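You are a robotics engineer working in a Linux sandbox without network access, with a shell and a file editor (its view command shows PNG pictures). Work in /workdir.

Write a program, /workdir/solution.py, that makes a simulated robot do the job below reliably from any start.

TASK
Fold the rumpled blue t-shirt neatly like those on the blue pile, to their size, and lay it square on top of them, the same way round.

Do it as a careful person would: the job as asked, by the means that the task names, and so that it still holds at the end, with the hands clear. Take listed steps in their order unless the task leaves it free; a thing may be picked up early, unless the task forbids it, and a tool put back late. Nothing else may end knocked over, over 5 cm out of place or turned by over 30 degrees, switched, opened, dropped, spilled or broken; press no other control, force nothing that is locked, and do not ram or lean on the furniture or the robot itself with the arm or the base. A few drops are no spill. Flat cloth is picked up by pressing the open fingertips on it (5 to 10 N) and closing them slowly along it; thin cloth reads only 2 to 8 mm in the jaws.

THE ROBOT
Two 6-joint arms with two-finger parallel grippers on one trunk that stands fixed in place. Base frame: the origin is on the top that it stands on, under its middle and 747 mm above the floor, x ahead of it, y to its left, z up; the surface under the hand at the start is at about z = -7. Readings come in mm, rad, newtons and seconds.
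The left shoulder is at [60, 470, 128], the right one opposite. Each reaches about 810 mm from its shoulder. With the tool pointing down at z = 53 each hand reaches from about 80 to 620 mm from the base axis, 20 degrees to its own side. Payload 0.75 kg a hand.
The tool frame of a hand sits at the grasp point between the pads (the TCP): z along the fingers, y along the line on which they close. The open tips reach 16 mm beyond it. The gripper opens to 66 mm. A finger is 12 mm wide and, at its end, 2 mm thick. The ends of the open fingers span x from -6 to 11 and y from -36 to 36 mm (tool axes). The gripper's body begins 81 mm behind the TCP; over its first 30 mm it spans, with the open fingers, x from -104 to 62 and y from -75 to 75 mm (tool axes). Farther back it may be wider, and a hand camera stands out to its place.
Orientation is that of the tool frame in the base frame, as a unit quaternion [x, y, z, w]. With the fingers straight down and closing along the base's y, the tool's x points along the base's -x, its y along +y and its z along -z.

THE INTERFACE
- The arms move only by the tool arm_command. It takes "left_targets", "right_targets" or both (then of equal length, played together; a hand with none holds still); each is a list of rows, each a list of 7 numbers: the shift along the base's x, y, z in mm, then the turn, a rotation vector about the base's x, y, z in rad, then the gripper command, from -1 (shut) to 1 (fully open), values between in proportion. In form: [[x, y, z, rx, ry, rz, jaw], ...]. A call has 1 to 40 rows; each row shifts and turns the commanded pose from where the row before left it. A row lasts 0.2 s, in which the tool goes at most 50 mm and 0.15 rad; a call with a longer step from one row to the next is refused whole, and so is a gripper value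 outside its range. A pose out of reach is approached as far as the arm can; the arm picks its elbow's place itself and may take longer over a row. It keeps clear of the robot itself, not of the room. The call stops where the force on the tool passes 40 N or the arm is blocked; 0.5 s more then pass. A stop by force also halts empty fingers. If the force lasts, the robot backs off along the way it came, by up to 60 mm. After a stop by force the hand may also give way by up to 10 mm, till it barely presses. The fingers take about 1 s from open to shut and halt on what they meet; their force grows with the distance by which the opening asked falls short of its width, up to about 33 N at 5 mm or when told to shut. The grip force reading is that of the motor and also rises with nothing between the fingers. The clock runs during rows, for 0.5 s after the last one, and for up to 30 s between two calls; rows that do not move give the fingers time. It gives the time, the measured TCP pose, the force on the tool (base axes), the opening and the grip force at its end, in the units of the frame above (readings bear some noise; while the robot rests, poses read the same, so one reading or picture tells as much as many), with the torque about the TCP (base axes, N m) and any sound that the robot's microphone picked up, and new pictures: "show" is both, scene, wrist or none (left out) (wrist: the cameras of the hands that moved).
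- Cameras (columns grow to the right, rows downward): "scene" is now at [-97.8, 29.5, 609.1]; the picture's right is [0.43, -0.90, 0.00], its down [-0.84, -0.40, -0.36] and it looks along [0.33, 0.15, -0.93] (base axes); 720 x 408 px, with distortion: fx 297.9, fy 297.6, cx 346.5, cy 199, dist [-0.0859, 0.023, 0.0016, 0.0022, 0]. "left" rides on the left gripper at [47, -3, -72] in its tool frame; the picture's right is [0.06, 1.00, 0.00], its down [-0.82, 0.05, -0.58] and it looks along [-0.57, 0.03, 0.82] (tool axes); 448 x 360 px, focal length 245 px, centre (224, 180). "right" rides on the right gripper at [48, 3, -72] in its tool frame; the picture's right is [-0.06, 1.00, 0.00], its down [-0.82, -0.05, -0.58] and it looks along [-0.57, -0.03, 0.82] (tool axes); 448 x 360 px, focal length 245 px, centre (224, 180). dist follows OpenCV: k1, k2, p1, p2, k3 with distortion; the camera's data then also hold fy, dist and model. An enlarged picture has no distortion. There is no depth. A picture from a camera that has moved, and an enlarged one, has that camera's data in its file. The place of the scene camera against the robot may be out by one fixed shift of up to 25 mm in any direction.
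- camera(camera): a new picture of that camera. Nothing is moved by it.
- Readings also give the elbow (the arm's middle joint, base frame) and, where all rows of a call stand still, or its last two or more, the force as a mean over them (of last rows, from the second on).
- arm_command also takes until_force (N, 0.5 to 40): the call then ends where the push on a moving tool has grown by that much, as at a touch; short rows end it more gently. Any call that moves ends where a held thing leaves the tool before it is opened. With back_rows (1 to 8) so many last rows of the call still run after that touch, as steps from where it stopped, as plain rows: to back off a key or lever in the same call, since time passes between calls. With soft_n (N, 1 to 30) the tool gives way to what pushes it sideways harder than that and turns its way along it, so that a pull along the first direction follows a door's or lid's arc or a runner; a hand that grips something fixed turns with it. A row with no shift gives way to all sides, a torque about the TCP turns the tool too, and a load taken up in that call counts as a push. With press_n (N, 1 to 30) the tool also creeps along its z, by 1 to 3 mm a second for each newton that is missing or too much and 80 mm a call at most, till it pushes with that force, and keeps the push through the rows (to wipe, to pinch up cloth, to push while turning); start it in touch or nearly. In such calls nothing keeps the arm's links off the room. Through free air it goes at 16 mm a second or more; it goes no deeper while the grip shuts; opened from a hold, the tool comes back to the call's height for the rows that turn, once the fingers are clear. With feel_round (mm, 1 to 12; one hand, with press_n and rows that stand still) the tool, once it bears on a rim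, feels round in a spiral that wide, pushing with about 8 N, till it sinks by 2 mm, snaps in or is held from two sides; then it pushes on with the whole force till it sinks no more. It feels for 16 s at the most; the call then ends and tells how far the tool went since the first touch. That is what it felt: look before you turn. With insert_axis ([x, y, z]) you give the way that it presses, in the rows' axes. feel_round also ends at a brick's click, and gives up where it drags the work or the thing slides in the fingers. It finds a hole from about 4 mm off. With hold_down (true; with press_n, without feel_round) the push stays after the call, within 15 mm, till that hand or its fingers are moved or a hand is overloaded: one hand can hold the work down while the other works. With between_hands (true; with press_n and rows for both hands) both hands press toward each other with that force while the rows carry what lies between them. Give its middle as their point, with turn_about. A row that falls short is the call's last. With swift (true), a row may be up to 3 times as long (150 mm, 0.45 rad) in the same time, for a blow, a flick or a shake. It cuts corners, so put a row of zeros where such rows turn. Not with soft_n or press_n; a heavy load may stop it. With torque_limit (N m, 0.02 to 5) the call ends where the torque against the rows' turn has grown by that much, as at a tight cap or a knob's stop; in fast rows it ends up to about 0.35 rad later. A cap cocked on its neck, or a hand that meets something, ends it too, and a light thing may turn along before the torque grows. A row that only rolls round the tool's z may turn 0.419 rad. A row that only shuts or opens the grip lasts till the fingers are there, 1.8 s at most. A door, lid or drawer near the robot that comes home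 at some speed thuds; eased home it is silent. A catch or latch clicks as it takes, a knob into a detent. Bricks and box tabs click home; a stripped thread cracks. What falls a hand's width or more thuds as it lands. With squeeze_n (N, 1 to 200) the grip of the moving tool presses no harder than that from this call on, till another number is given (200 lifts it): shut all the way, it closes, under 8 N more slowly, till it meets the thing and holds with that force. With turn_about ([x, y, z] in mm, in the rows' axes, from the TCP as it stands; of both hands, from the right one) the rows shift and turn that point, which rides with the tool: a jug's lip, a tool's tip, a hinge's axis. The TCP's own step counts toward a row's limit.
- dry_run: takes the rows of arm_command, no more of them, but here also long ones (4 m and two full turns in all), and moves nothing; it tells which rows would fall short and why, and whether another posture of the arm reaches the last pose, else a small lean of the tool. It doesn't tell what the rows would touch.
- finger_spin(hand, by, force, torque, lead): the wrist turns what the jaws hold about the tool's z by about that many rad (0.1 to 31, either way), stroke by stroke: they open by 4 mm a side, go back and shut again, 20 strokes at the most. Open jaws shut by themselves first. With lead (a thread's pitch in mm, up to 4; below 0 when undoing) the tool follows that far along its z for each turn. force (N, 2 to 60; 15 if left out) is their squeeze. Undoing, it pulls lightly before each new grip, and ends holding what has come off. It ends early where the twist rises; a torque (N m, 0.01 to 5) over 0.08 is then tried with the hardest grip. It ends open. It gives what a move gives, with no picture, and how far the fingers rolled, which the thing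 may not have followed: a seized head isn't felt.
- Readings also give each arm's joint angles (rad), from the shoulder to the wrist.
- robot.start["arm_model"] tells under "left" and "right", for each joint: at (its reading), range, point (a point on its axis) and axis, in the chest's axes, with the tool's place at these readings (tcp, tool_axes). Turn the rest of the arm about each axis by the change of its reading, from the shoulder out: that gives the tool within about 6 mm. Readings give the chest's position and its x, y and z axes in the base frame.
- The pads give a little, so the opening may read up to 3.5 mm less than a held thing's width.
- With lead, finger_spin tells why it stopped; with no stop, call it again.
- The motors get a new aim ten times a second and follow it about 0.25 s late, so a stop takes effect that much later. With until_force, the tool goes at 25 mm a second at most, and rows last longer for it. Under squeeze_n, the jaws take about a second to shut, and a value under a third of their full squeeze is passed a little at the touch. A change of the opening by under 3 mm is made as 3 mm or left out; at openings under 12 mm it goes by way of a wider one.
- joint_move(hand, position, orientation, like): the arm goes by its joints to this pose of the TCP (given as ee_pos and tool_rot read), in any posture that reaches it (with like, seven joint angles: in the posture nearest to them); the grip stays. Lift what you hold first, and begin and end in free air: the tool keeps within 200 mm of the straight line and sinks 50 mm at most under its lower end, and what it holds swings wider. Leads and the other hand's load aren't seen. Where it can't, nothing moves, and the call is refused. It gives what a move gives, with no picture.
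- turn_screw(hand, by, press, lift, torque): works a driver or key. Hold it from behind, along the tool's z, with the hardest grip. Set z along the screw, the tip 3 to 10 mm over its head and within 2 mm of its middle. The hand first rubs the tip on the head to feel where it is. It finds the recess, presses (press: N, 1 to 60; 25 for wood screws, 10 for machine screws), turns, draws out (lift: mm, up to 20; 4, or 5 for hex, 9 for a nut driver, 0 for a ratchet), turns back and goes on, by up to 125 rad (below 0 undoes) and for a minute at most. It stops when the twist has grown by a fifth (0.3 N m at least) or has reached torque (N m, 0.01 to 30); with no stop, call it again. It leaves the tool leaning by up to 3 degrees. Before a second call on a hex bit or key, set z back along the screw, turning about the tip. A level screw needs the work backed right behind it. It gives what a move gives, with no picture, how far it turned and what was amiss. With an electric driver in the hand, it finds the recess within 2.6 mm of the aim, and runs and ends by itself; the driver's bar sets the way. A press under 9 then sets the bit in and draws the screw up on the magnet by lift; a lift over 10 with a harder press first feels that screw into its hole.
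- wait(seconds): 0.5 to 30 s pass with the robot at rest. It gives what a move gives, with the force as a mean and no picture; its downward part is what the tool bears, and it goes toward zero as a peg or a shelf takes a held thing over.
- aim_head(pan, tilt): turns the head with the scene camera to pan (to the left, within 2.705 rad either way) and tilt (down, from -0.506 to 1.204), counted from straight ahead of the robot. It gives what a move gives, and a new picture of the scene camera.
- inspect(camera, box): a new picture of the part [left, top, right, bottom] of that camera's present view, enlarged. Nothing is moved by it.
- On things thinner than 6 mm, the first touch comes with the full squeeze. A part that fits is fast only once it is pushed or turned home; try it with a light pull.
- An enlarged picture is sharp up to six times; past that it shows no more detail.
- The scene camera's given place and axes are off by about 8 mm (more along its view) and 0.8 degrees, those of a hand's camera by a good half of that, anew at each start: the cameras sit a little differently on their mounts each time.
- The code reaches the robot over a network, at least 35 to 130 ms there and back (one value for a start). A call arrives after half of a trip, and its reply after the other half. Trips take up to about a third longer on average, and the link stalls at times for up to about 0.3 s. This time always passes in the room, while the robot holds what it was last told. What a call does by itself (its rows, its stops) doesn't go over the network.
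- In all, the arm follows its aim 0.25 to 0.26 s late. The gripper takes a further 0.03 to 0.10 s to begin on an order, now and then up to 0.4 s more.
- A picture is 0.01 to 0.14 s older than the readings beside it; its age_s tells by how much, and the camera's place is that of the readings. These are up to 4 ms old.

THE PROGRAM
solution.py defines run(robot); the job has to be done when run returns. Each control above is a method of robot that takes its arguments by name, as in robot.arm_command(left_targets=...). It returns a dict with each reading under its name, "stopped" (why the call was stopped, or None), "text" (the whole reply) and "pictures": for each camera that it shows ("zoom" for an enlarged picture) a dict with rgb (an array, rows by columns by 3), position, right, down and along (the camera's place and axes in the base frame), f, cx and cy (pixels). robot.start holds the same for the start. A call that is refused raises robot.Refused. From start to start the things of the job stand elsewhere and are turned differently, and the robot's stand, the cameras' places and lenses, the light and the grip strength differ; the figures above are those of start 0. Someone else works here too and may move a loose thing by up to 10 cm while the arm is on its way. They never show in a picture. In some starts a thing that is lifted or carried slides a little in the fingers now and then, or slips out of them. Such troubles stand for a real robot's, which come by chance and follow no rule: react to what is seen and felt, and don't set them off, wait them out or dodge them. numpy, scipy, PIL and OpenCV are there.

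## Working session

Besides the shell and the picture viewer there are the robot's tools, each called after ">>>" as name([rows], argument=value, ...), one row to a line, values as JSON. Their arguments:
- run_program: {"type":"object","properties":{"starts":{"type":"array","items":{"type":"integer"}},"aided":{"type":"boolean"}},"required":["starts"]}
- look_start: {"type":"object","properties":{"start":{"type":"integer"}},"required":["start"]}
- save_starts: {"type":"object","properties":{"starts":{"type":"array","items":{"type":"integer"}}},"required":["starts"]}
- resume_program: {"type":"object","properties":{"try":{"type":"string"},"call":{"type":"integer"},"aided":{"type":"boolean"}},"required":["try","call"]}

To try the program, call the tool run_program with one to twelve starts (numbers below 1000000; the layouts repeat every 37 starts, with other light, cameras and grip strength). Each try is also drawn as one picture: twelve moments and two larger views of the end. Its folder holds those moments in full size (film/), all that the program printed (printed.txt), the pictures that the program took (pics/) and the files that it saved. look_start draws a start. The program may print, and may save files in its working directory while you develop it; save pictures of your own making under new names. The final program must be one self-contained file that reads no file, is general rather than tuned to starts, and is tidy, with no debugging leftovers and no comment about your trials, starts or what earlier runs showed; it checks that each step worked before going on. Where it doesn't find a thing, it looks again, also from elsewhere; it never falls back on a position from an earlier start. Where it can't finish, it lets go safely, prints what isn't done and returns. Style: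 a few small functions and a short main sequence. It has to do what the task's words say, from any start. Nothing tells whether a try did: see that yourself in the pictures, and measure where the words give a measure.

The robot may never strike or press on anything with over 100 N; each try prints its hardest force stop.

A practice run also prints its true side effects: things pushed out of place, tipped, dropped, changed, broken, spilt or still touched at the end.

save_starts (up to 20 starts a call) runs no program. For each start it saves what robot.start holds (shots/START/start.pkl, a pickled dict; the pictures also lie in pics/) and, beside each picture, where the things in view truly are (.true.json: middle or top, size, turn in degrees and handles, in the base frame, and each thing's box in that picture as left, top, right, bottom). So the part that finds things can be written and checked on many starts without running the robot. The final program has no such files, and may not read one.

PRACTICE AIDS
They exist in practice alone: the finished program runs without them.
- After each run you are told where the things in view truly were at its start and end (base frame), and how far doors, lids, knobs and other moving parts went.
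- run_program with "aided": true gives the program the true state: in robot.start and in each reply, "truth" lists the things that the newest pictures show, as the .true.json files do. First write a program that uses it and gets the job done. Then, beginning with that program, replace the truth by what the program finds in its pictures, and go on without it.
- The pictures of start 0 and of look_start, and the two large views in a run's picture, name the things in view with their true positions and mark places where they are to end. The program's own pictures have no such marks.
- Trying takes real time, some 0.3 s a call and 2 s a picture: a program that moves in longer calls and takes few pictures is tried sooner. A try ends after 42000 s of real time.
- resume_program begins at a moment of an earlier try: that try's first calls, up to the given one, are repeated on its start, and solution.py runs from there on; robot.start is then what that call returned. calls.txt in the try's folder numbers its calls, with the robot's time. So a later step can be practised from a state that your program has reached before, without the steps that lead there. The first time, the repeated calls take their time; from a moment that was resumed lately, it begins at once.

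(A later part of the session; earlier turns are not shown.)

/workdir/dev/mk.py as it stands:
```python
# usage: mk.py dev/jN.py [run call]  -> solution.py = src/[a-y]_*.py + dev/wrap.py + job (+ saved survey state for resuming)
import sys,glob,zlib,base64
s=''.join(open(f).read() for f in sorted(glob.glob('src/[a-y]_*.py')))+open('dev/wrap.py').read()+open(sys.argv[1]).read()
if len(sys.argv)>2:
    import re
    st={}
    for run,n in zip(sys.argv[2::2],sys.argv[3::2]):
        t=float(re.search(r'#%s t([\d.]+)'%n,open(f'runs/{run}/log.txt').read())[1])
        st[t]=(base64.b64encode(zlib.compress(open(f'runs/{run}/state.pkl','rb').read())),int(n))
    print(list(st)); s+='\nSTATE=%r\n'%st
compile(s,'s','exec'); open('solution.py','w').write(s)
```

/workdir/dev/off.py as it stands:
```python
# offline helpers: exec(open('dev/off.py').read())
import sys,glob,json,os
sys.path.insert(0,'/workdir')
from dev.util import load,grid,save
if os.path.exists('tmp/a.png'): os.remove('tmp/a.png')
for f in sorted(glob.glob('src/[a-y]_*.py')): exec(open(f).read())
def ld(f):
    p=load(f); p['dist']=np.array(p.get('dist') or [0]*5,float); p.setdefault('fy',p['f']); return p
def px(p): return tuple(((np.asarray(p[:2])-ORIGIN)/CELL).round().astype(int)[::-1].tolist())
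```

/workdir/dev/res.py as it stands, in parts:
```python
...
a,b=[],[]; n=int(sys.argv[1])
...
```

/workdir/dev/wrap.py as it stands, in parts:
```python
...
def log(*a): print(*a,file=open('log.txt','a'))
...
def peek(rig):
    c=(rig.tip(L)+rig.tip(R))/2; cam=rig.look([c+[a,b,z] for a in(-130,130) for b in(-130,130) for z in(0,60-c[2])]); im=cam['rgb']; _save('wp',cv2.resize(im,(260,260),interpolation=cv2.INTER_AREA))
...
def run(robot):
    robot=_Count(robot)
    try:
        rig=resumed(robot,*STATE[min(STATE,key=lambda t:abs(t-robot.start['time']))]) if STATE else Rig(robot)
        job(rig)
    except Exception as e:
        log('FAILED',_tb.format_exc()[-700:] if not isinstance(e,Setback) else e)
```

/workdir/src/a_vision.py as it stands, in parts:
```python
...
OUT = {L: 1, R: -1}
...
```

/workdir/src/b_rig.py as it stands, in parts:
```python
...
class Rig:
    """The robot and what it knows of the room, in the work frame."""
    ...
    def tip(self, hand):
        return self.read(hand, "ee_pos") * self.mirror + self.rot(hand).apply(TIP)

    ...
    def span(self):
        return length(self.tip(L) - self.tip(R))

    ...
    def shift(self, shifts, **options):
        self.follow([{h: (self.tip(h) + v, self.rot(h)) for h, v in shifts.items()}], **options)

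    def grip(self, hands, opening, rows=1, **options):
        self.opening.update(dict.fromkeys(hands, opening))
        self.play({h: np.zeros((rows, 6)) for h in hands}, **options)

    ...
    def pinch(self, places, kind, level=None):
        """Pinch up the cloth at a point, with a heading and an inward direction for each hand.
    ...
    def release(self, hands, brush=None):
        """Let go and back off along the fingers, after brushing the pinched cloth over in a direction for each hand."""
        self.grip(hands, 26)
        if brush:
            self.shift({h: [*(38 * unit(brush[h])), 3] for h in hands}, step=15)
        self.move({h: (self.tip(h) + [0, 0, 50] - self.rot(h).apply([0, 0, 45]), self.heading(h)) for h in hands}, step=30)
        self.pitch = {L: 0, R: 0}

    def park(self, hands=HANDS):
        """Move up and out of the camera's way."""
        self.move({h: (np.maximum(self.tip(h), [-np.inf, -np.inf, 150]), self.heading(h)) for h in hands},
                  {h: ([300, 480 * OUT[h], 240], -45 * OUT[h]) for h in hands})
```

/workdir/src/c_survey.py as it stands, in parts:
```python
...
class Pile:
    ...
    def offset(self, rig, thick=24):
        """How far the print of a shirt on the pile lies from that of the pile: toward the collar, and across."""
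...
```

>>> resume_program(try="048_start62", call=103, aided=true)

```text
start 62: the program ran to its end; ended at 258 s after 23 calls; force stops 0; side effects: none; picture: runs/049_start62/film.png
truly, at the start (base frame, mm): rumpled blue t-shirt middle [173.0, -183.0, 22.0], its own corners (two of the hem, then the upper outer ends) [[156.0, -173.0, -3.0], [181.0, -235.0, -2.0], [198.0, -274.0, 2.0], [118.0, -100.0, -3.0]], the middle of its top edge [157.0, -297.0, -2.0], 24% lying open; folded blue t-shirt middle [216.0, 209.0, 48.0], turned 89.0 degrees; folded blue t-shirt middle [203.0, 210.0, 27.0], turned 91.0 degrees; folded blue t-shirt middle [212.0, 207.0, 6.0], turned 88.0 degrees
truly, at the end (base frame, mm): rumpled blue t-shirt middle [217.0, 193.0, 74.0], its own corners (two of the hem, then the upper outer ends) [[134.0, 164.0, 69.0], [134.0, 207.0, 70.0], [211.0, 145.0, 83.0], [193.0, 210.0, 66.0]], the middle of its top edge [113.0, 196.0, 60.0], 25% lying open; folded blue t-shirt middle [214.0, 200.0, 48.0], turned 89.0 degrees; folded blue t-shirt middle [202.0, 203.0, 27.0], turned 90.0 degrees; folded blue t-shirt middle [211.0, 204.0, 6.0], turned 89.0 degrees
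```

>>> resume_program(try="048_start46", call=113, aided=true)

```text
start 46: the program ran to its end; ended at 287 s after 34 calls; force stops 1, the hardest at 66 N; side effects: none; picture: runs/050_start46/film.png
truly, at the start (base frame, mm): rumpled blue t-shirt middle [225.0, 192.0, 26.0], its own corners (two of the hem, then the upper outer ends) [[241.0, 181.0, 1.0], [223.0, 245.0, 1.0], [210.0, 286.0, 5.0], [271.0, 104.0, 1.0]], the middle of its top edge [254.0, 303.0, 1.0], 23% lying open; folded blue t-shirt middle [160.0, -225.0, 52.0], turned -94.0 degrees; folded blue t-shirt middle [173.0, -226.0, 31.0], turned -92.0 degrees; folded blue t-shirt middle [165.0, -223.0, 10.0], turned -95.0 degrees
truly, at the end (base frame, mm): rumpled blue t-shirt middle [155.0, -218.0, 77.0], its own corners (two of the hem, then the upper outer ends) [[246.0, -189.0, 64.0], [216.0, -283.0, 72.0], [161.0, -210.0, 67.0], [171.0, -258.0, 87.0]], the middle of its top edge [231.0, -244.0, 74.0], 26% lying open; folded blue t-shirt middle [160.0, -225.0, 52.0], turned -94.0 degrees; folded blue t-shirt middle [173.0, -227.0, 31.0], turned -92.0 degrees; folded blue t-shirt middle [165.0, -223.0, 10.0], turned -95.0 degrees
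```

```bash
cd /workdir; ls -ld --time-style=full-iso runs/049* runs/05* | cut -c30-
```

```text
 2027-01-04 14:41:44.372821778 +0000 runs/049_start62
 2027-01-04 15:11:09.016896207 +0000 runs/050_start46
```

```bash
cd /workdir && cat > dev/st.sh <<'EOF'
# usage: st.sh run... -> stack log, peeks and result
for s in "$@"; do sed -n '/== stack/,$p' runs/$s/log.txt | grep -v "press\|park\|TRUE\|SHORT\|pinch.shift\|==" | sed 's/ #[0-9]* t[0-9.]* r[0-9]* / /; s/ T\[.*//; s/^stack\.//; s/ h[-0-9]* t/ t/g; s/  */ /g' | cut -c1-200; done
python3 dev/res.py 240 "$@"; cp tmp/a.png tmp/b.png
python3 - "$@" <<'PY'
import cv2,glob,sys,numpy as np
b=cv2.imread('tmp/b.png'); rows=[]
for i,s in enumerate(sorted(sys.argv[1:])):
    rows.append(np.hstack([(255*(cv2.resize(cv2.imread(f),(240,240))/255)**.75).astype(np.uint8) for f in sorted(glob.glob(f'runs/{s}/v*_wp.png'))]+[b[:240,240*i:240*i+240]]))
w=max(r.shape[1] for r in rows); cv2.imwrite('tmp/a.png',np.vstack([np.pad(r,((0,0),(0,w-r.shape[1]),(0,0))) for r in rows]))
PY
EOF
bash dev/st.sh 049_start62 050_start46
```

```text
FOLDED turn -1.5 near,far,right,left [ 185. 359. -134. 86.] size 174 221 0.91
swing.pinch.grip |l [327,-88,-2] t23 F[-9,9,9] g6.7 |r [206,-79,3] t8 F[4,2,8] g7.3 
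swing.move |l [254,78,260] t31 F[4,-13,4] g6.2 |r [234,-37,257] t25 F[-7,-7,-7] g7.0 
turn_over.move |l [236,88,249] t52 F[-9,-3,-8] g6.4 |r [242,-37,241] t49 F[4,15,2] g7.1 
lay.move |l [336,256,252] t41 F[-12,-6,-7] g6.6 |r [333,128,249] t50 F[-8,-6,-5] g7.1 
lay.move |l [341,264,198] t33 F[8,-14,2] g6.8 |r [334,132,202] t46 F[-6,-1,-4] g7.1 
lay.move |l [204,280,123] t31 F[7,-22,-2] g7.0 |r [210,138,115] t45 F[7,32,4] g7.3 
lay.settle |l [169,279,79] t30 F[7,-21,1] g7.2 |r [174,135,84] t46 F[5,28,3] g7.2 
OFFSET [-13. -16.]
release.grip |l [170,287,74] t28 F[4,-6,0] g26.2 |r [172,129,76] t44 F[2,7,1] g25.9 
release.move |l [173,311,160] t21 F[-5,5,-4] g26.2 |r [172,95,155] t15 F[-3,-17,-5] g26.2 
PILE MOVED 124 stack.release.move [-1. -6. 0. 1.]
OFFSET [ -6. -11.]
FOLDED turn 0.0 near,far,right,left [ 194. 384. -146. 78.] size 190 224 0.91
swing.pinch.grip |l [225,-84,12] t23 F[6,-1,9] g7.9 |r [351,-78,5] t8 F[0,6,17] g7.9 
swing.move |l [226,78,277] t33 F[-7,6,-7] g7.6 |r [259,-42,261] t21 F[7,13,6] g7.4 
swing.lay.move |l [391,40,200] t22 F[-5,-1,1] g7.7 |r [398,-86,208] t11 F[-11,-6,-7] g7.2 
swing.lay.move |l [397,44,148] t19 F[-8,0,-1] g7.7 |r [407,-83,154] t11 F[2,8,3] g7.4 
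swing.lay.move |l [264,39,51] t23 F[7,-25,0] g7.7 |r [271,-96,50] t10 F[9,25,-2] g7.4 
swing.lay.settle |l [227,39,27] t23 F[6,-29,0] g7.9 |r [235,-98,26] t10 F[6,28,-2] g7.6 
swing.release.grip |r [237,-111,19] t8 F[4,8,-4] g26.5 
swing.release.move |r [238,-120,108] t1 F[2,0,-6] g26.5 
swing.pinch.grip |r [241,-95,3] t8 F[1,4,10] g7.4 
swing.move |l [300,59,183] t26 F[-5,2,-5] g7.6 |r [312,-87,188] t14 F[0,1,-4] g6.7 
turn_over.move |l [236,97,267] t51 F[-1,0,-5] g7.7 |r [239,-57,269] t48 F[-5,3,-3] g6.7 
lay.move |l [33,273,263] t49 F[4,-3,-5] g7.6 |r [47,120,258] t44 F[0,-8,-6] g6.7 
lay.move |l [30,277,218] t48 F[0,-3,4] g7.6 |r [40,127,218] t45 F[1,4,4] g6.5 
lay.move |l [167,292,125] t36 F[0,-10,3] g7.7 |r [167,143,125] t45 F[0,8,2] g6.7 
lay.settle |l [202,295,86] t36 F[0,-6,6] g7.7 |r [208,144,81] t45 F[-5,-3,1] g6.7 
OFFSET [ 18. -17.]
release.grip |l [203,296,85] t36 F[0,-1,-3] g25.7 |r [216,142,79] t44 F[-4,-8,0] g25.6 
release.move |l [192,326,162] t20 F[-1,5,-5] g25.7 |r [221,112,161] t22 F[-4,-16,-5] g25.6 
OFFSET [ 17. -19.]
```

View /workdir/tmp/a.png

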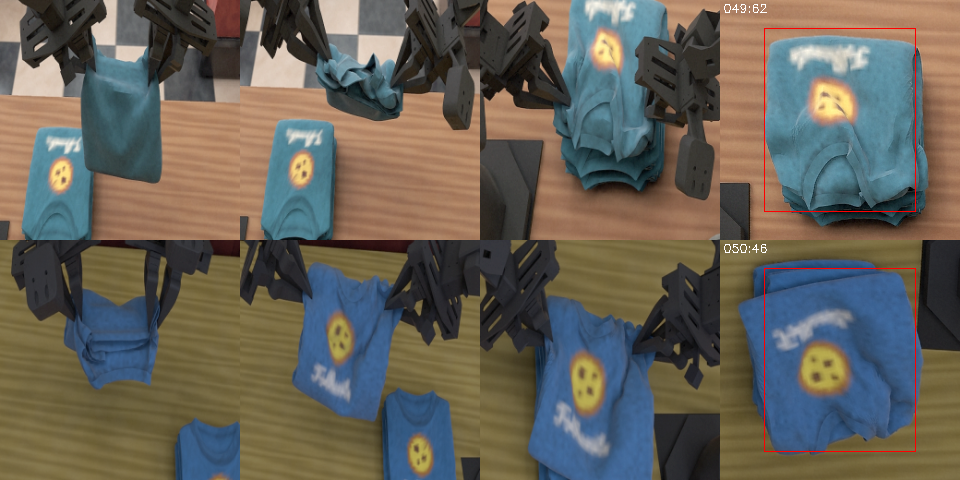

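```bash
cd /workdir && tail -9 runs/049_start62/calls.txt | tr '\n' ';'; grep "lay.settle" runs/049_start62/log.txt | cut -c1-40; cat > dev/j6.py <<'EOF'
def job(rig):
    log('== stack'); stack(rig)
def stack(rig):
    rig.grip(HANDS,0,3,squeeze_n=5); peek(rig)
    for k in range(2):
        rig.shift({h:[0,9*OUT[h],2] for h in HANDS},step=4); peek(rig)
    rig.release(HANDS); rig.park(); rig.pile.offset(rig)
Rig.holds=lambda s,h:False
EOF
python3 dev/mk.py dev/j6.py 049_start62 120
```

```text
118 244.9 s arm_command;119 247.4 s arm_command;120 248.9 s arm_command;121 249.0 s inspect;122 249.1 s inspect;123 250.3 s arm_command;124 252.0 s arm_command;125 257.4 s arm_command;126 257.5 s inspect;stack.lay.settle #120 t248.9 r1376  |l [
[248.9]
```

>>> resume_program(try="049_start62", call=120, aided=true)

```text
start 62: the program ran to its end; ended at 268 s after 11 calls; force stops 0; side effects: none; picture: runs/051_start62/film.png
truly, at the start (base frame, mm): rumpled blue t-shirt middle [173.0, -183.0, 22.0], its own corners (two of the hem, then the upper outer ends) [[156.0, -173.0, -3.0], [181.0, -235.0, -2.0], [198.0, -274.0, 2.0], [118.0, -100.0, -3.0]], the middle of its top edge [157.0, -297.0, -2.0], 24% lying open; folded blue t-shirt middle [216.0, 209.0, 48.0], turned 89.0 degrees; folded blue t-shirt middle [203.0, 210.0, 27.0], turned 91.0 degrees; folded blue t-shirt middle [212.0, 207.0, 6.0], turned 88.0 degrees
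truly, at the end (base frame, mm): rumpled blue t-shirt middle [221.0, 222.0, 71.0], its own corners (two of the hem, then the upper outer ends) [[139.0, 226.0, 68.0], [140.0, 289.0, 68.0], [202.0, 176.0, 74.0], [193.0, 252.0, 64.0]], the middle of its top edge [114.0, 239.0, 60.0], 27% lying open; folded blue t-shirt middle [215.0, 206.0, 48.0], turned 88.0 degrees; folded blue t-shirt middle [204.0, 208.0, 27.0], turned 89.0 degrees; folded blue t-shirt middle [212.0, 207.0, 6.0], turned 88.0 degrees
```

```bash
cd /workdir; bash dev/st.sh 051_start62
```

```text
grip |l [170,285,75] t29 F[4,-8,0] g6.5 |r [172,129,76] t44 F[2,9,1] g8.2 
shift |l [171,295,76] t29 F[6,-8,-1] g6.2 |r [171,120,70] t43 F[3,16,2] g7.2 
shift stopped in row 3 (right hand): the held thing left the tool; the commanded pose |l [171,306,78] t29 F[3,0,0] g6.2 |r [169,108,65] t42 F[1,-1,-1] g0.0 
release.grip |l [171,306,78] t29 F[3,-3,1] g26.2 |r [168,109,66] t42 F[-1,-2,0] g26.0 
release.move |l [175,328,165] t0 F[-2,5,-6] g26.2 |r [171,79,153] t11 F[-3,-18,-6] g26.0 
OFFSET [ 0. -24.]
```

View /workdir/tmp/a.png

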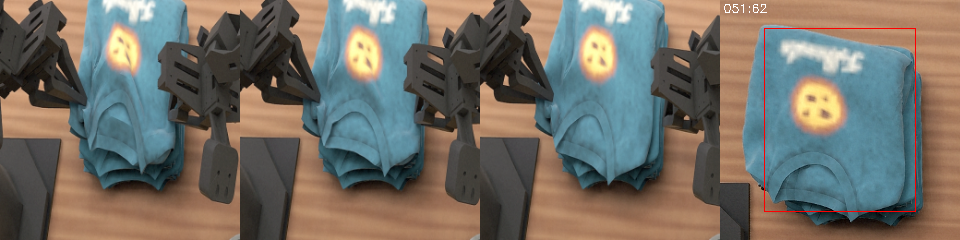

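```bash
cd /workdir && cat > dev/j6.py <<'EOF'
def job(rig):
    log('== stack'); stack(rig)
def stack(rig):
    rig.grip(HANDS,0,3,squeeze_n=5); peek(rig)
    d=(170-rig.span())/2
    rig.shift({h:[0,d*OUT[h],rig.pile.top+30-rig.tip(h)[2]] for h in HANDS},step=4); peek(rig)
    rig.grip(HANDS,0,3,squeeze_n=1); peek(rig)
    rig.release(HANDS); rig.park(); rig.pile.offset(rig)
Rig.holds=lambda s,h:False
EOF
python3 dev/mk.py dev/j6.py 049_start62 120
```

```text
[248.9]
```

```bash
cd /workdir && cat dev/j6.py && wc -l src/*.py solution.py && cat src/e_fold.py
```

```text
def job(rig):
    log('== stack'); stack(rig)
def stack(rig):
    rig.grip(HANDS,0,3,squeeze_n=5); peek(rig)
    d=(170-rig.span())/2
    rig.shift({h:[0,d*OUT[h],rig.pile.top+30-rig.tip(h)[2]] for h in HANDS},step=4); peek(rig)
    rig.grip(HANDS,0,3,squeeze_n=1); peek(rig)
    rig.release(HANDS); rig.park(); rig.pile.offset(rig)
Rig.holds=lambda s,h:False
   172 src/a_vision.py
   273 src/b_rig.py
    70 src/c_survey.py
    47 src/c_z_pattern.py
   176 src/d_unfold.py
   200 src/e_fold.py
  1061 solution.py
  1999 total


# ---------------------------------------------------------------- folding and stacking

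SHOULDERS = 62  # how far below its collar the folded shirt is carried
FREE = np.array([240, 20])  # where both wrists have the most play


class Folded:
    """The partly folded shirt, in a frame that is turned with it: its outline and its bounds."""

    def __init__(self, rig, thick, turn=None):
        _, mask = shirt_view(rig, thick)
        points, edge = GRID[mask], outline(mask)
        _, size, tilt = cv2.minAreaRect(edge.astype(np.float32))
        self.fill = len(points) * CELL ** 2 / np.prod(size)
        if turn is None and self.fill > 0.84:
            turn = wrap(tilt, 90)
        elif turn is None:
            turns = np.r_[-30:30:0.5]
            ahead = edge @ unit(turns)
            turn = turns[np.exp(-((ahead - np.percentile(ahead, 92, axis=0)) / 5) ** 2).sum(0).argmax()]
        self.turn, self.points, self.edge = turn, turned(points, -turn), turned(edge, -turn)
        (self.near, self.right), (self.far, self.left) = np.percentile(self.points, [1, 99], axis=0) + [[-2], [2]]
        self.right = self.edge[:, 1].min()

    def place(self, x, y):
        return turned([x, y], self.turn)

    def sides(self, y):
        """Where the near and the far side lie around a y."""
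        return np.percentile(self.points[np.abs(self.points[:, 1] - y) < 35, 0], [1, 99]) + [-2, 2]

    def corners(self, end, depth):
        """Points near the far and the near corner of the left (1) or the right (-1) end, so far in from that end."""
        near, far = self.sides(self.left - 30 if end > 0 else self.right + 55)
        return np.array([[x, end * (max(end * self.edge[np.abs(self.edge[:, 0] - x) < 5, 1]) - depth)]
                         for x in (far - 15, near + 17)])

    def gripped(self, grips):
        return turned([grips[h][0] for h in HANDS], -self.turn)

    def sighted(self, rig, guess):
        """How far the collar end has been drawn; dark places are the arms and count neither way."""
        end = self.points[self.points[:, 1] < self.right + 150]
        around = self.place(*(guess + [end[:, 0].mean(), self.right])) + 170 * unit(np.r_[0:360:45]).T
        view = sample(rig.look(at_height(around, 0)), at_height(GRID, rig.table + 6))
        cloth, red = blueness(view) > rig.blue, np.nan_to_num(view[..., 0])
        votes = np.where(cloth, 1.0, -1.0 * (red > 0.5 * np.percentile(red[red > 0], 80)))
        votes *= (turned(GRID, -self.turn)[..., 1] < self.right + guess[1] + 65) & (rig.room(GRID) > 5)
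        shifts = guess + np.mgrid[-45:46:3, -45:46:3].reshape(2, -1).T
        cells = (turned(end + shifts[:, None], self.turn) - ORIGIN) / CELL
        scores = ndimage.map_coordinates(votes, cells.T, order=1).sum(0)
        return shifts[np.argmax(scores - 0.03 * length(shifts - guess) ** 2)]


def carried(grips, shifts, heights, lean=0, toward=0):
    """The stage with the hands shifted from their grips, and their fingers leaning toward a direction."""
    shifts, heights = np.broadcast_to(shifts, (2, 2)), np.broadcast_to(heights, 2)
    return {h: ([*(grips[h][0] + v), z], grips[h][1], lean * unit(toward - grips[h][1])[1])
            for h, v, z in zip(HANDS, shifts, heights)}


def fold_side(rig):
    """Pull the near sleeve flat and fold the near side in to the width of the pile."""
    shirt = Folded(rig, 8)
    tips = np.array([shirt.edge[np.argmax(shirt.edge @ [-1, 1])] - [0, 16],
                     shirt.edge[np.argmax(shirt.edge @ [-1, -0.4])]])
    grips = rig.pinch({h: nip(rig, h, shirt.place(*tip), shirt.turn + 180) for h, tip in zip(HANDS, tips)}, EDGE)
    tips = shirt.gripped(grips) - [4, 0]
    flat = [shirt.far - FOLD[0] - SLEEVE[0] + 10, shirt.right + NECK[1] - SLEEVE[1] - 5]
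    pull = np.clip(flat - tips[1], [-50, -35], 0)
    grips[R] = grips[R][0] + shirt.place(*pull), grips[R][1] - 0.4 * pull[1]
    widths = rig.pile.width - np.array([18, 10])
    back = np.clip(28 - rig.room(shirt.place(shirt.far, -100)), 0, 30)
    ways = 2 * ([shirt.sides(y)[1] - x for x, y in tips] - widths - [0, pull[0]]) - [25, 30]

    def stage(part):
        return carried(grips, np.outer(part * ways - back, unit(shirt.turn)),
                       rig.table + 14 + (15 + 0.3 * ways) * np.sin(np.pi * part), 30 * part, shirt.turn + 180)
    rig.move(stage(0), step=15)
    ways += 2 * (back + np.clip(Folded(rig, 8, shirt.turn).far - shirt.far, -30 - back, 0))
    rig.move(*map(stage, np.linspace(0.2, 1, 5)), step=25)
    now = Folded(rig, 8)
    ways += np.clip(2 * ([np.ptp(now.sides(y)) for y in (now.left - 30, now.right + 100)] - widths), 0, 60)
    rig.move(stage(1), step=15)
    rig.release(HANDS)
    rig.park()


def fold_half(rig):
    """Draw the strip within reach of both hands and fold its hem up, to the length of the pile."""
    strip = Folded(rig, 10)
    rig.pitch[R] = 30
    grips = rig.pinch({h: (p, rig.stance(h, p, [strip.turn]), strip.turn - 90)
                       for h, p in zip(HANDS, turned(strip.corners(1, 4), strip.turn))}, EDGE)
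    short = np.clip(2 * rig.pile.length - NECK[1] + 32, 50, SHOULDERS - 2)
    across, along = [strip.sides(strip.right + short).mean(), strip.right + short] - strip.gripped(grips).mean(0)
    draw = min(rig.pile.side - 30, 70) - strip.place(strip.near, strip.right + rig.pile.length)[1]
    shift = np.array([-10, max(draw, 0)])

    def stage(y, z, x=0):
        return carried(grips, strip.place(*(shift + [across + x, y])), rig.table + z)
    rig.move(carried(grips, strip.place(0, -45), rig.table + 110), stage(-60, 150, 10), step=25)
    rig.pitch[R] = 12
    rig.move(stage(0.52 * along, 150, 15), stage(0.68 * along, 135, 20), step=25)
    shift = strip.sighted(rig, shift)
    rig.pitch[R] = 30
    rig.move(stage(0.82 * along, 100), stage(0.95 * along, 45), step=25)
    rig.settle(stage(along, 26))
    rig.release(HANDS, dict.fromkeys(HANDS, strip.turn - 90))
    rig.park()
    return Folded(rig, 16)


class Packet:
    """The folded shirt, carried by both sides near its collar.

    Facing is the direction in which its collar would point if it lay face down.
    """

    def __init__(self, rig, shirt):
        near, far = shirt.sides(shirt.right + SHOULDERS + 10)
        self.rig, self.place = rig, shirt.place((near + far) / 2, shirt.right + SHOULDERS)
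        self.width, self.depth = far - near, shirt.left - shirt.right - SHOULDERS
        self.span, self.facing = self.width - 36, shirt.turn - 90
        self.sense = np.sign(wrap(rig.pile.collar + 180 - self.facing))
        self.twist = {L: 0, R: 90 - 90 * self.sense}

    def grips(self, place):
        found = {}
        for h in HANDS:
            inward = self.facing - 90 * self.sense * OUT[h]
            point = place - self.span / 2 * unit(inward)
            found[h] = point, np.clip(self.facing + self.twist[h], *(bearing(h, point) + np.r_[-156, 156])), inward
        return found

    def stage(self, place, z, lean):
        """The hands part only a little in each move, so that the soft joints do not tear the shirt out of them."""
        self.span = min(self.width - 33, self.rig.span() + 8)
        out = self.grips(place)[R][0] - SHOULDER[R][:2]
        place = place - out * max(1 - (838 - 0.39 * z) / length(out), 0)
        return {h: ([*point, z], heading, *(lean * unit(inward - heading)[::-1]))
                for h, (point, heading, inward) in self.grips(place).items()}

    def lift(self, level, toward, leans):
        """Raise it while going toward its fold, till it hangs free."""
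        return [self.stage(self.place + back * unit(toward), level + z, lean)
                for back, z, lean in zip((30, 70), (80, 190), leans)]

    def lay(self, place, toward, level, lean, skew=0):
        """Set its fold down, and lay the rest down in a direction, so that the hands end at a place."""
        def above(back, z):
            return self.stage(place - back * (self.depth * unit(toward) + [0, skew]), level + z * self.depth, lean)
        self.rig.move(above(1.07, 1.22), step=25)
        self.rig.move(above(1.07, 0.93), step=12)
        self.rig.move(above(0.72, 0.82), above(0.45, 0.63), above(0.22, 0.38), step=20)
        self.rig.settle(above(0, 0.14))
        self.place = place

    def swing(self):
        """Pick it up and turn it about the upright, into line with the pile."""
        rig, swing = self.rig, wrap(self.rig.pile.collar + 180 - self.facing)
        rig.pitch = {L: 20, R: 0}
        rig.pinch(self.grips(self.place), ALL_LAYERS)
        way = self.lift(rig.table, self.facing + 180, (10, 15))
        for _ in range(2):
            self.facing += swing / 2
            way.append(self.stage(FREE, rig.pile.top + self.depth + 30, 25))
        rig.move(*way, step=30)
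        if self.twist[R]:
            self.lay(np.array([230, min(rig.pile.side - 140, -30)]), self.facing, rig.table, 12)
            rig.release([R])
            self.twist[R], rig.pitch[L] = 360, 20
            self.place = self.place + rig.tip(L)[:2] - self.grips(self.place)[L][0]
            rig.pinch({R: self.grips(self.place - [0, 6])[R]}, ALL_LAYERS)
            rig.move(*self.lift(rig.table, self.facing + 180, (10, 15)), step=30)

    def turn_over(self):
        """With the fingers leaning at each other, half a turn of both hands brings them round to the front."""
        way = []
        for part in (0, 1, 1, 1, 1):
            self.twist = {h: self.twist[h] - 45 * part * self.sense * OUT[h] for h in HANDS}
            way.append(self.stage(FREE, self.rig.pile.top + self.depth + 30, 50))
        self.rig.move(*way)


def stack(rig, shirt):
    """Turn the folded shirt over and lay it on the pile, fold first."""
    pile = rig.pile = Pile(rig, rig.pile.top)
    packet = Packet(rig, shirt)
    packet.swing()
    peek(rig)
    packet.turn_over()
    peek(rig)
    packet.lay(pile.middle + (packet.depth - SHOULDERS) / 2 * unit(pile.collar), pile.collar, pile.top, 45, 10)
    peek(rig)
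    pile.offset(rig)
    rig.release(HANDS)
    rig.park()
```

>>> resume_program(try="049_start62", call=120, aided=true)

```text
start 62: the program ran to its end; ended at 263 s after 11 calls; force stops 0; side effects: none; picture: runs/052_start62/film.png
truly, at the start (base frame, mm): rumpled blue t-shirt middle [173.0, -183.0, 22.0], its own corners (two of the hem, then the upper outer ends) [[156.0, -173.0, -3.0], [181.0, -235.0, -2.0], [198.0, -274.0, 2.0], [118.0, -100.0, -3.0]], the middle of its top edge [157.0, -297.0, -2.0], 24% lying open; folded blue t-shirt middle [216.0, 209.0, 48.0], turned 89.0 degrees; folded blue t-shirt middle [203.0, 210.0, 27.0], turned 91.0 degrees; folded blue t-shirt middle [212.0, 207.0, 6.0], turned 88.0 degrees
truly, at the end (base frame, mm): rumpled blue t-shirt middle [221.0, 213.0, 72.0], its own corners (two of the hem, then the upper outer ends) [[139.0, 207.0, 68.0], [135.0, 271.0, 66.0], [207.0, 164.0, 77.0], [196.0, 244.0, 66.0]], the middle of its top edge [114.0, 220.0, 60.0], 27% lying open; folded blue t-shirt middle [215.0, 206.0, 48.0], turned 88.0 degrees; folded blue t-shirt middle [205.0, 208.0, 27.0], turned 89.0 degrees; folded blue t-shirt middle [212.0, 207.0, 6.0], turned 88.0 degrees
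```

```bash
cd /workdir && bash dev/st.sh 052_start62; cat src/b_rig.py
```

```text
grip |l [170,285,75] t29 F[4,-8,0] g6.5 |r [172,129,76] t44 F[2,9,1] g8.2 
shift |l [167,295,78] t29 F[2,-5,-7] g6.2 |r [171,122,71] t43 F[3,14,-1] g7.0 
grip |l [167,295,78] t29 F[2,-5,-5] g6.2 |r [171,120,71] t43 F[2,11,-1] g7.4 
release.grip |l [167,296,78] t28 F[0,-2,-6] g26.3 |r [171,120,70] t43 F[3,10,0] g26.5 
release.move |l [174,318,171] t1 F[-2,5,-6] g26.3 |r [172,89,165] t19 F[-1,-18,-6] g26.5 
OFFSET [ -2. -17.]


# ---------------------------------------------------------------- the robot

# Balls (x, y, z from the fingertips in tool axes; radius) that enclose the body of a gripper.
BODY = np.array([[-87, 0, -126, 35], [0, 45, -116, 32], [0, -45, -116, 32], [45, 0, -96, 22],
                 [0, 28, -62, 19], [0, -28, -62, 19], [0, 0, -166, 40], [0, 0, -216, 40]], float)
POLE = np.array([-0.27, 0, 0.96])  # the head's pole leans back from the origin

# Kinds of pinch: the least gap that the cloth has to leave, and the opening, lean and added depth of each try.
INSIDE = 0.15, ((40, 0, 0), (48, 7, 0), (56, -7, 0), (66, 0, 0))
EDGE = 0.15, ((40, 3, 0), (48, 16, 0), (48, 2, 26), (56, 9, 34))
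ALL_LAYERS = 4.8, ((66, 7, 0), (66, 14, 7), (66, 10, -7))


def bearing(hand, point):
    """The direction of a point from the hand's shoulder."""
    return angle(point[:2] - SHOULDER[hand][:2])


def off_column(points, top):
    return length(np.maximum(points - top, [-np.inf, -np.inf, 0]))


def off_pole(points):
    """Distance from the head's pole and from the turret at its foot."""
    return np.minimum(length(points - (points @ POLE)[..., None] * POLE) - 48, off_column(points, [0, 0, 60]) - 58)


def off_plates(point):
    """Distance of a place on the table from the plates, which the arms keep their fingers away from."""
    return length(np.maximum([point[0] - PLATE[0], PLATE[1] - abs(point[1])], 0))


def arm_faults(hand, tip, heading, turns, longest):
    """By how much an arm would pass each of its limits, for several orientations of its hand."""
    across, along = turns.apply([0, 1, 0]), turns.apply([0, 0, 1])
    wrist = tip - SHOULDER[hand] + BODY[-1, 2] * along
    reach, out, ahead = length(wrist), length(wrist[:, :2]), bearing(hand, tip)
    slope = np.arctan2(out, wrist[:, 2]) + np.arccos(np.clip(reach / 600 - 6 / reach, -1, 1))
    forearm = np.c_[wrist[:, :2] * (np.sin(slope) / out)[:, None], np.cos(slope)]
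    bend, hinge = np.arccos(np.clip((forearm * along).sum(1), -1, 1)), np.cross(forearm, along)
    twist = np.degrees(np.arctan2((np.cross(hinge, across) * along).sum(1), (hinge * across).sum(1)))
    twist = wrap(ahead - heading) + wrap(twist - ahead + heading)
    clearance = off_pole((SHOULDER[hand] + wrist)[:, None] - forearm[:, None] * np.c_[0:180:30]).min(1)
    return [reach - longest, 100 - wrist[:, :2] @ unit(ahead), 200 * (bend - 2.1), 400 * (0.3 - bend),
            400 * (along[:, 2] - forearm[:, 2] + 0.34 - 0.8 * bend), np.abs(twist) - 170, 38 - clearance]


class Rig:
    """The robot and what it knows of the room, in the work frame."""

    def __init__(self, robot):
        self.robot, self.now = robot, dict(robot.start)
        self.mirror = np.ones(3)
        self.opening, self.pitch = {L: 40, R: 40}, {L: 0, R: 0}
        self.error = np.zeros(6)
        self.blue = 0.33
        self.table, self.edge, self.pile = -4.0, (1000.0, 0.0), None
        self.scene = None

    def name(self, hand):
        return hand if self.mirror[1] > 0 else HANDS[hand == L]

    def read(self, hand, what):
        return np.array(self.now[f"{self.name(hand)}_{what}"], float)

    def rot(self, hand):
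        return Rotation.from_quat(self.read(hand, "tool_rot") * np.r_[self.mirror * self.mirror[1], 1])

    def tip(self, hand):
        return self.read(hand, "ee_pos") * self.mirror + self.rot(hand).apply(TIP)

    def heading(self, hand):
        return wrap(angle(self.rot(hand).apply([0, 1, 0])) - 90)

    def span(self):
        return length(self.tip(L) - self.tip(R))

    def holds(self, hand):
        return 0.15 < self.read(hand, "finger_gap") < 25

    def room(self, point):
        """Distance of a point from the table's far edge."""
        point = np.asarray(point)
        return self.edge[0] + self.edge[1] * point[..., 1] - point[..., 0]

    def away(self):
        """The direction for laying out: square to the far edge where that is near."""
        return -angle([1, self.edge[1]]) * np.clip((560 - self.edge[0]) / 80, 0, 1)

    # -- looking

    def camera(self, picture, error=None):
        cam = {k: np.asarray(picture[k], float) for k in ("position", "right", "down", "along", "f", "cx", "cy")}
        dist = picture.get("dist")
        cam.update(rgb=picture["rgb"], fy=picture.get("fy", cam["f"]),
                   dist=np.zeros(5) if dist is None else np.array(dist, float))
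        cam = remounted(cam, self.error if error is None else error)
        return dict(cam, **{k: cam[k] * self.mirror for k in ("position", "right", "down", "along")})

    def aim(self, tilt):
        self.now.update(self.robot.aim_head(pan=0.0, tilt=tilt))
        self.scene = self.now["pictures"]["scene"]
        return self.camera(self.scene)

    def look(self, points, tilt=1.15):
        """An enlarged picture of the scene camera that takes in the points."""
        if abs(self.now["head pan, tilt"][1] - tilt) > 0.03:
            self.aim(tilt)
        pixels = project(self.camera(self.scene), points).reshape(-1, 2)
        size = self.scene["rgb"].shape[1::-1]
        box = [*np.maximum(pixels.min(0), 0), *np.minimum(pixels.max(0), size)]
        return self.camera(self.robot.inspect(camera="scene", box=[int(v) for v in box])["pictures"]["zoom"])

    # -- planning

    def options(self, hand, tip, heading, roll=0, pitch=0, strict=False):
        """Orientations of a hand, their costs and the places of the gripper's balls, the best first.

        The hand closes across its heading, pitches along it and rolls about it (fingers to its left).
        """
        pitches, rolls = (a.ravel() for a in np.meshgrid(np.r_[-72:91:3], roll if strict else np.r_[-70:71:5]))
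        turns = Rotation.from_euler("ZXY", np.c_[np.full(len(rolls), heading), rolls, -pitches], degrees=True) * DOWN
        tip = np.asarray(tip, float)
        balls = tip + np.einsum("nij,kj->nki", turns.as_matrix(), BODY[:, :3])
        gaps = [balls[..., 2] - 5, off_pole(balls), off_column(balls, SHOULDER[hand]) - 100]
        if self.edge[0] > 540:
            gaps.append(self.room(balls) - 10)
        if self.pile is not None:
            gaps.append(np.hypot(self.pile.distance(balls[..., :2]), np.maximum(balls[..., 2] - self.pile.top, 0)) - 8)
        faults = [(BODY[:, 3] - gap).max(1) for gap in gaps] + arm_faults(hand, tip, heading, turns, 585 - 0.07 * tip[2])
        fault = np.max(faults, axis=0).clip(max(26 - off_pole(tip), 0))
        costs = ((pitches - pitch - self.pitch[hand]) ** 2 + 3 * (rolls - roll) ** 2) / 40 + 30 * fault
        best = np.argsort(costs)[:150]
        return turns[best], costs[best], balls[best]

    def poses(self, stage):
        """The poses for a stage, which gives a place and a heading for each hand, with the hands apart."""
        turns, costs, balls = zip(*[self.options(h, *goal) for h, goal in stage.items()])
        best = [0] * len(stage)
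        if len(stage) == 2 and length(balls[0][0, 0] - balls[1][0, 0]) < 400:
            gaps = length(balls[0][:, None, :, None] - balls[1][None, :, None]) - BODY[:, 3] - BODY[:, 3:]
            total = costs[0][:, None] + costs[1] + 30 * np.maximum(20 - gaps.min((2, 3)), 0)
            best = np.unravel_index(total.argmin(), total.shape)
        return {h: (np.asarray(stage[h][0], float), t[int(i)]) for h, t, i in zip(stage, turns, best)}

    def stance(self, hand, point, headings):
        """The heading nearest to one of the given ones in which a hand can pinch at a point."""
        found = []
        for off in range(-90, 90, 10):
            for heading in np.add(headings, off):
                twist = abs(wrap(heading - bearing(hand, point)))
                cost = self.options(hand, [*point, self.table], heading, strict=True)[1][0]
                found.append((0.4 * cost + abs(off) + 0.1 * twist + 5 * max(twist - 140, 0), wrap(heading)))
        cost, heading = min(found)
        if cost > 250 or off_plates(point) < 22:
            raise Setback("a place to be pinched is out of reach")
        return heading

    # -- moving

    def play(self, rows, **options):
        jaws = {h: float(np.clip(self.opening[h] / 33 - 1, -1, 1)) for h in rows}
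        flip = np.r_[self.mirror, self.mirror * self.mirror[1]]
        targets = {f"{self.name(h)}_targets": [[*map(float, flip * r), jaws[h]] for r in rows[h]] for h in rows}
        self.now.update(self.robot.arm_command(**targets, **options))

    def follow(self, poses, step=45, again=True):
        """Take the fingertips along straight lines through the poses, leaving out one that is beyond reach."""
        state = {h: (self.tip(h), self.rot(h)) for h in poses[0]}
        held = [h for h in state if self.opening[h] == 0 and self.holds(h)]
        rows = {h: [] for h in state}
        for pose in poses:
            legs = {h: (p - state[h][0], (r * state[h][1].inv()).as_rotvec()) for h, (p, r) in pose.items()}
            count = int(max(max(length(v) / step, length(w) / 0.14) for v, w in legs.values())) + 1
            for h, (shift, turn) in legs.items():
                for _ in range(count):
                    p, r = state[h]
                    state[h] = p + shift / count, Rotation.from_rotvec(turn / count) * r
                    rows[h].append([*(shift / count + r.apply(TIP) - state[h][1].apply(TIP)), *(turn / count)])
        for i in range(0, len(rows[h]), 40):
            self.play({h: r[i:i + 40] for h, r in rows.items()})
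            if not all(self.holds(h) for h in held) or held and "left the tool" in str(self.now["stopped"]):
                raise Setback("the shirt slipped out of the fingers")
            if self.now["stopped"]:
                break
        off = [max(length(self.tip(h) - pose[h][0]) for h in pose) for pose in poses]
        if off[-1] > 50:
            if not again:
                raise Setback("an arm did not get to its place")
            self.follow(poses[min(np.argmin(off) + 1, len(poses) - 1):], step, len(poses) > 1 and not self.now["stopped"])

    def move(self, *stages, **options):
        """Go through the stages, planning the hands' poses along the longer legs as well."""
        def unwound(hand, place, heading, *_):
            return np.array([*place, bearing(hand, place) + wrap(heading - bearing(hand, place))])
        last, way = {h: unwound(h, self.tip(h), self.heading(h)) for h in stages[0]}, []
        for stage in stages:
            goals = {h: unwound(h, *goal) for h, goal in stage.items()}
            count = int(max(length((goals[h] - last[h]) / [170, 170, 170, 150]) for h in goals)) + 1
            for part in np.arange(1, count) / count:
                between = {h: last[h] + part * (goals[h] - last[h]) for h in goals}
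                way.append({h: (v[:3], v[3], *stage[h][2:4]) for h, v in between.items()})
            way.append(stage)
            last = goals
        self.follow([self.poses(stage) for stage in way], **options)

    def settle(self, stage):
        """Go to a stage, and make up for what the soft joints fall short by."""
        poses = self.poses(stage)
        for _ in range(3):
            self.follow([poses], 15)
            if all(length((self.tip(h) - place)[:2]) < 6 for h, (place, _) in poses.items()):
                break

    def shift(self, shifts, **options):
        self.follow([{h: (self.tip(h) + v, self.rot(h)) for h, v in shifts.items()}], **options)

    def grip(self, hands, opening, rows=1, **options):
        self.opening.update(dict.fromkeys(hands, opening))
        self.play({h: np.zeros((rows, 6)) for h in hands}, **options)

    def press(self, places, opening, force, level):
        """Set the fingertips down at a point, with a heading and a roll for each hand; gives the height they reach."""
        def above(z):
            return {h: ([*point, level + z], heading, roll, 0, True) for h, (point, heading, roll) in places.items()}
        self.opening.update(dict.fromkeys(places, opening))
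        if any(length(self.tip(h) - goal[0]) > 60 for h, goal in above(45).items()):
            self.move(above(110), above(45))
        self.settle(above(10))
        still = 0
        for _ in range(12):
            before = np.array([self.tip(h)[2] for h in places])
            self.grip(places, opening, 5, press_n=force, insert_axis=[0, 0, -1])
            heights = np.array([self.tip(h)[2] for h in places])
            still = still + 1 if max(before - heights) < 3 else 0
            if still > 1 or all(self.read(h, "force")[2] > force + (0 if still else 6) for h in places):
                return heights.min()
        raise Setback("the fingers found no surface")

    def pinch(self, places, kind, level=None):
        """Pinch up the cloth at a point, with a heading and an inward direction for each hand.

        The fingers lean inward, so that both of them touch at an edge. Gives the points and headings that held.
        """
        (least, tries), grips, empty = kind, {}, places
        for opening, lean, deeper in tries:
            grips.update({h: (p + deeper * unit(inward), heading) for h, (p, heading, inward) in empty.items()})
            leaning = {h: (*grips[h], lean * unit(inward - heading)[1]) for h, (_, heading, inward) in empty.items()}
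            height = self.press(leaning, opening, 8, self.table if level is None else level)
            self.grip(empty, 0)
            empty = {h: places[h] for h in places if not least < self.read(h, "finger_gap") < 25}
            if not empty:
                self.table += np.clip(height - 1 - self.table, -8, 4) / 2 * (level is None)
                self.shift(dict.fromkeys(places, [0, 0, 35]))
                return grips
            self.opening.update(dict.fromkeys(empty, 14))
            self.shift(dict.fromkeys(empty, [0, 0, 75]))
        raise Setback("the fingers did not catch the cloth")

    def release(self, hands, brush=None):
        """Let go and back off along the fingers, after brushing the pinched cloth over in a direction for each hand."""
        self.grip(hands, 26)
        if brush:
            self.shift({h: [*(38 * unit(brush[h])), 3] for h in hands}, step=15)
        self.move({h: (self.tip(h) + [0, 0, 50] - self.rot(h).apply([0, 0, 45]), self.heading(h)) for h in hands}, step=30)
        self.pitch = {L: 0, R: 0}

    def park(self, hands=HANDS):
        """Move up and out of the camera's way."""
        self.move({h: (np.maximum(self.tip(h), [-np.inf, -np.inf, 150]), self.heading(h)) for h in hands},
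                  {h: ([300, 480 * OUT[h], 240], -45 * OUT[h]) for h in hands})
```

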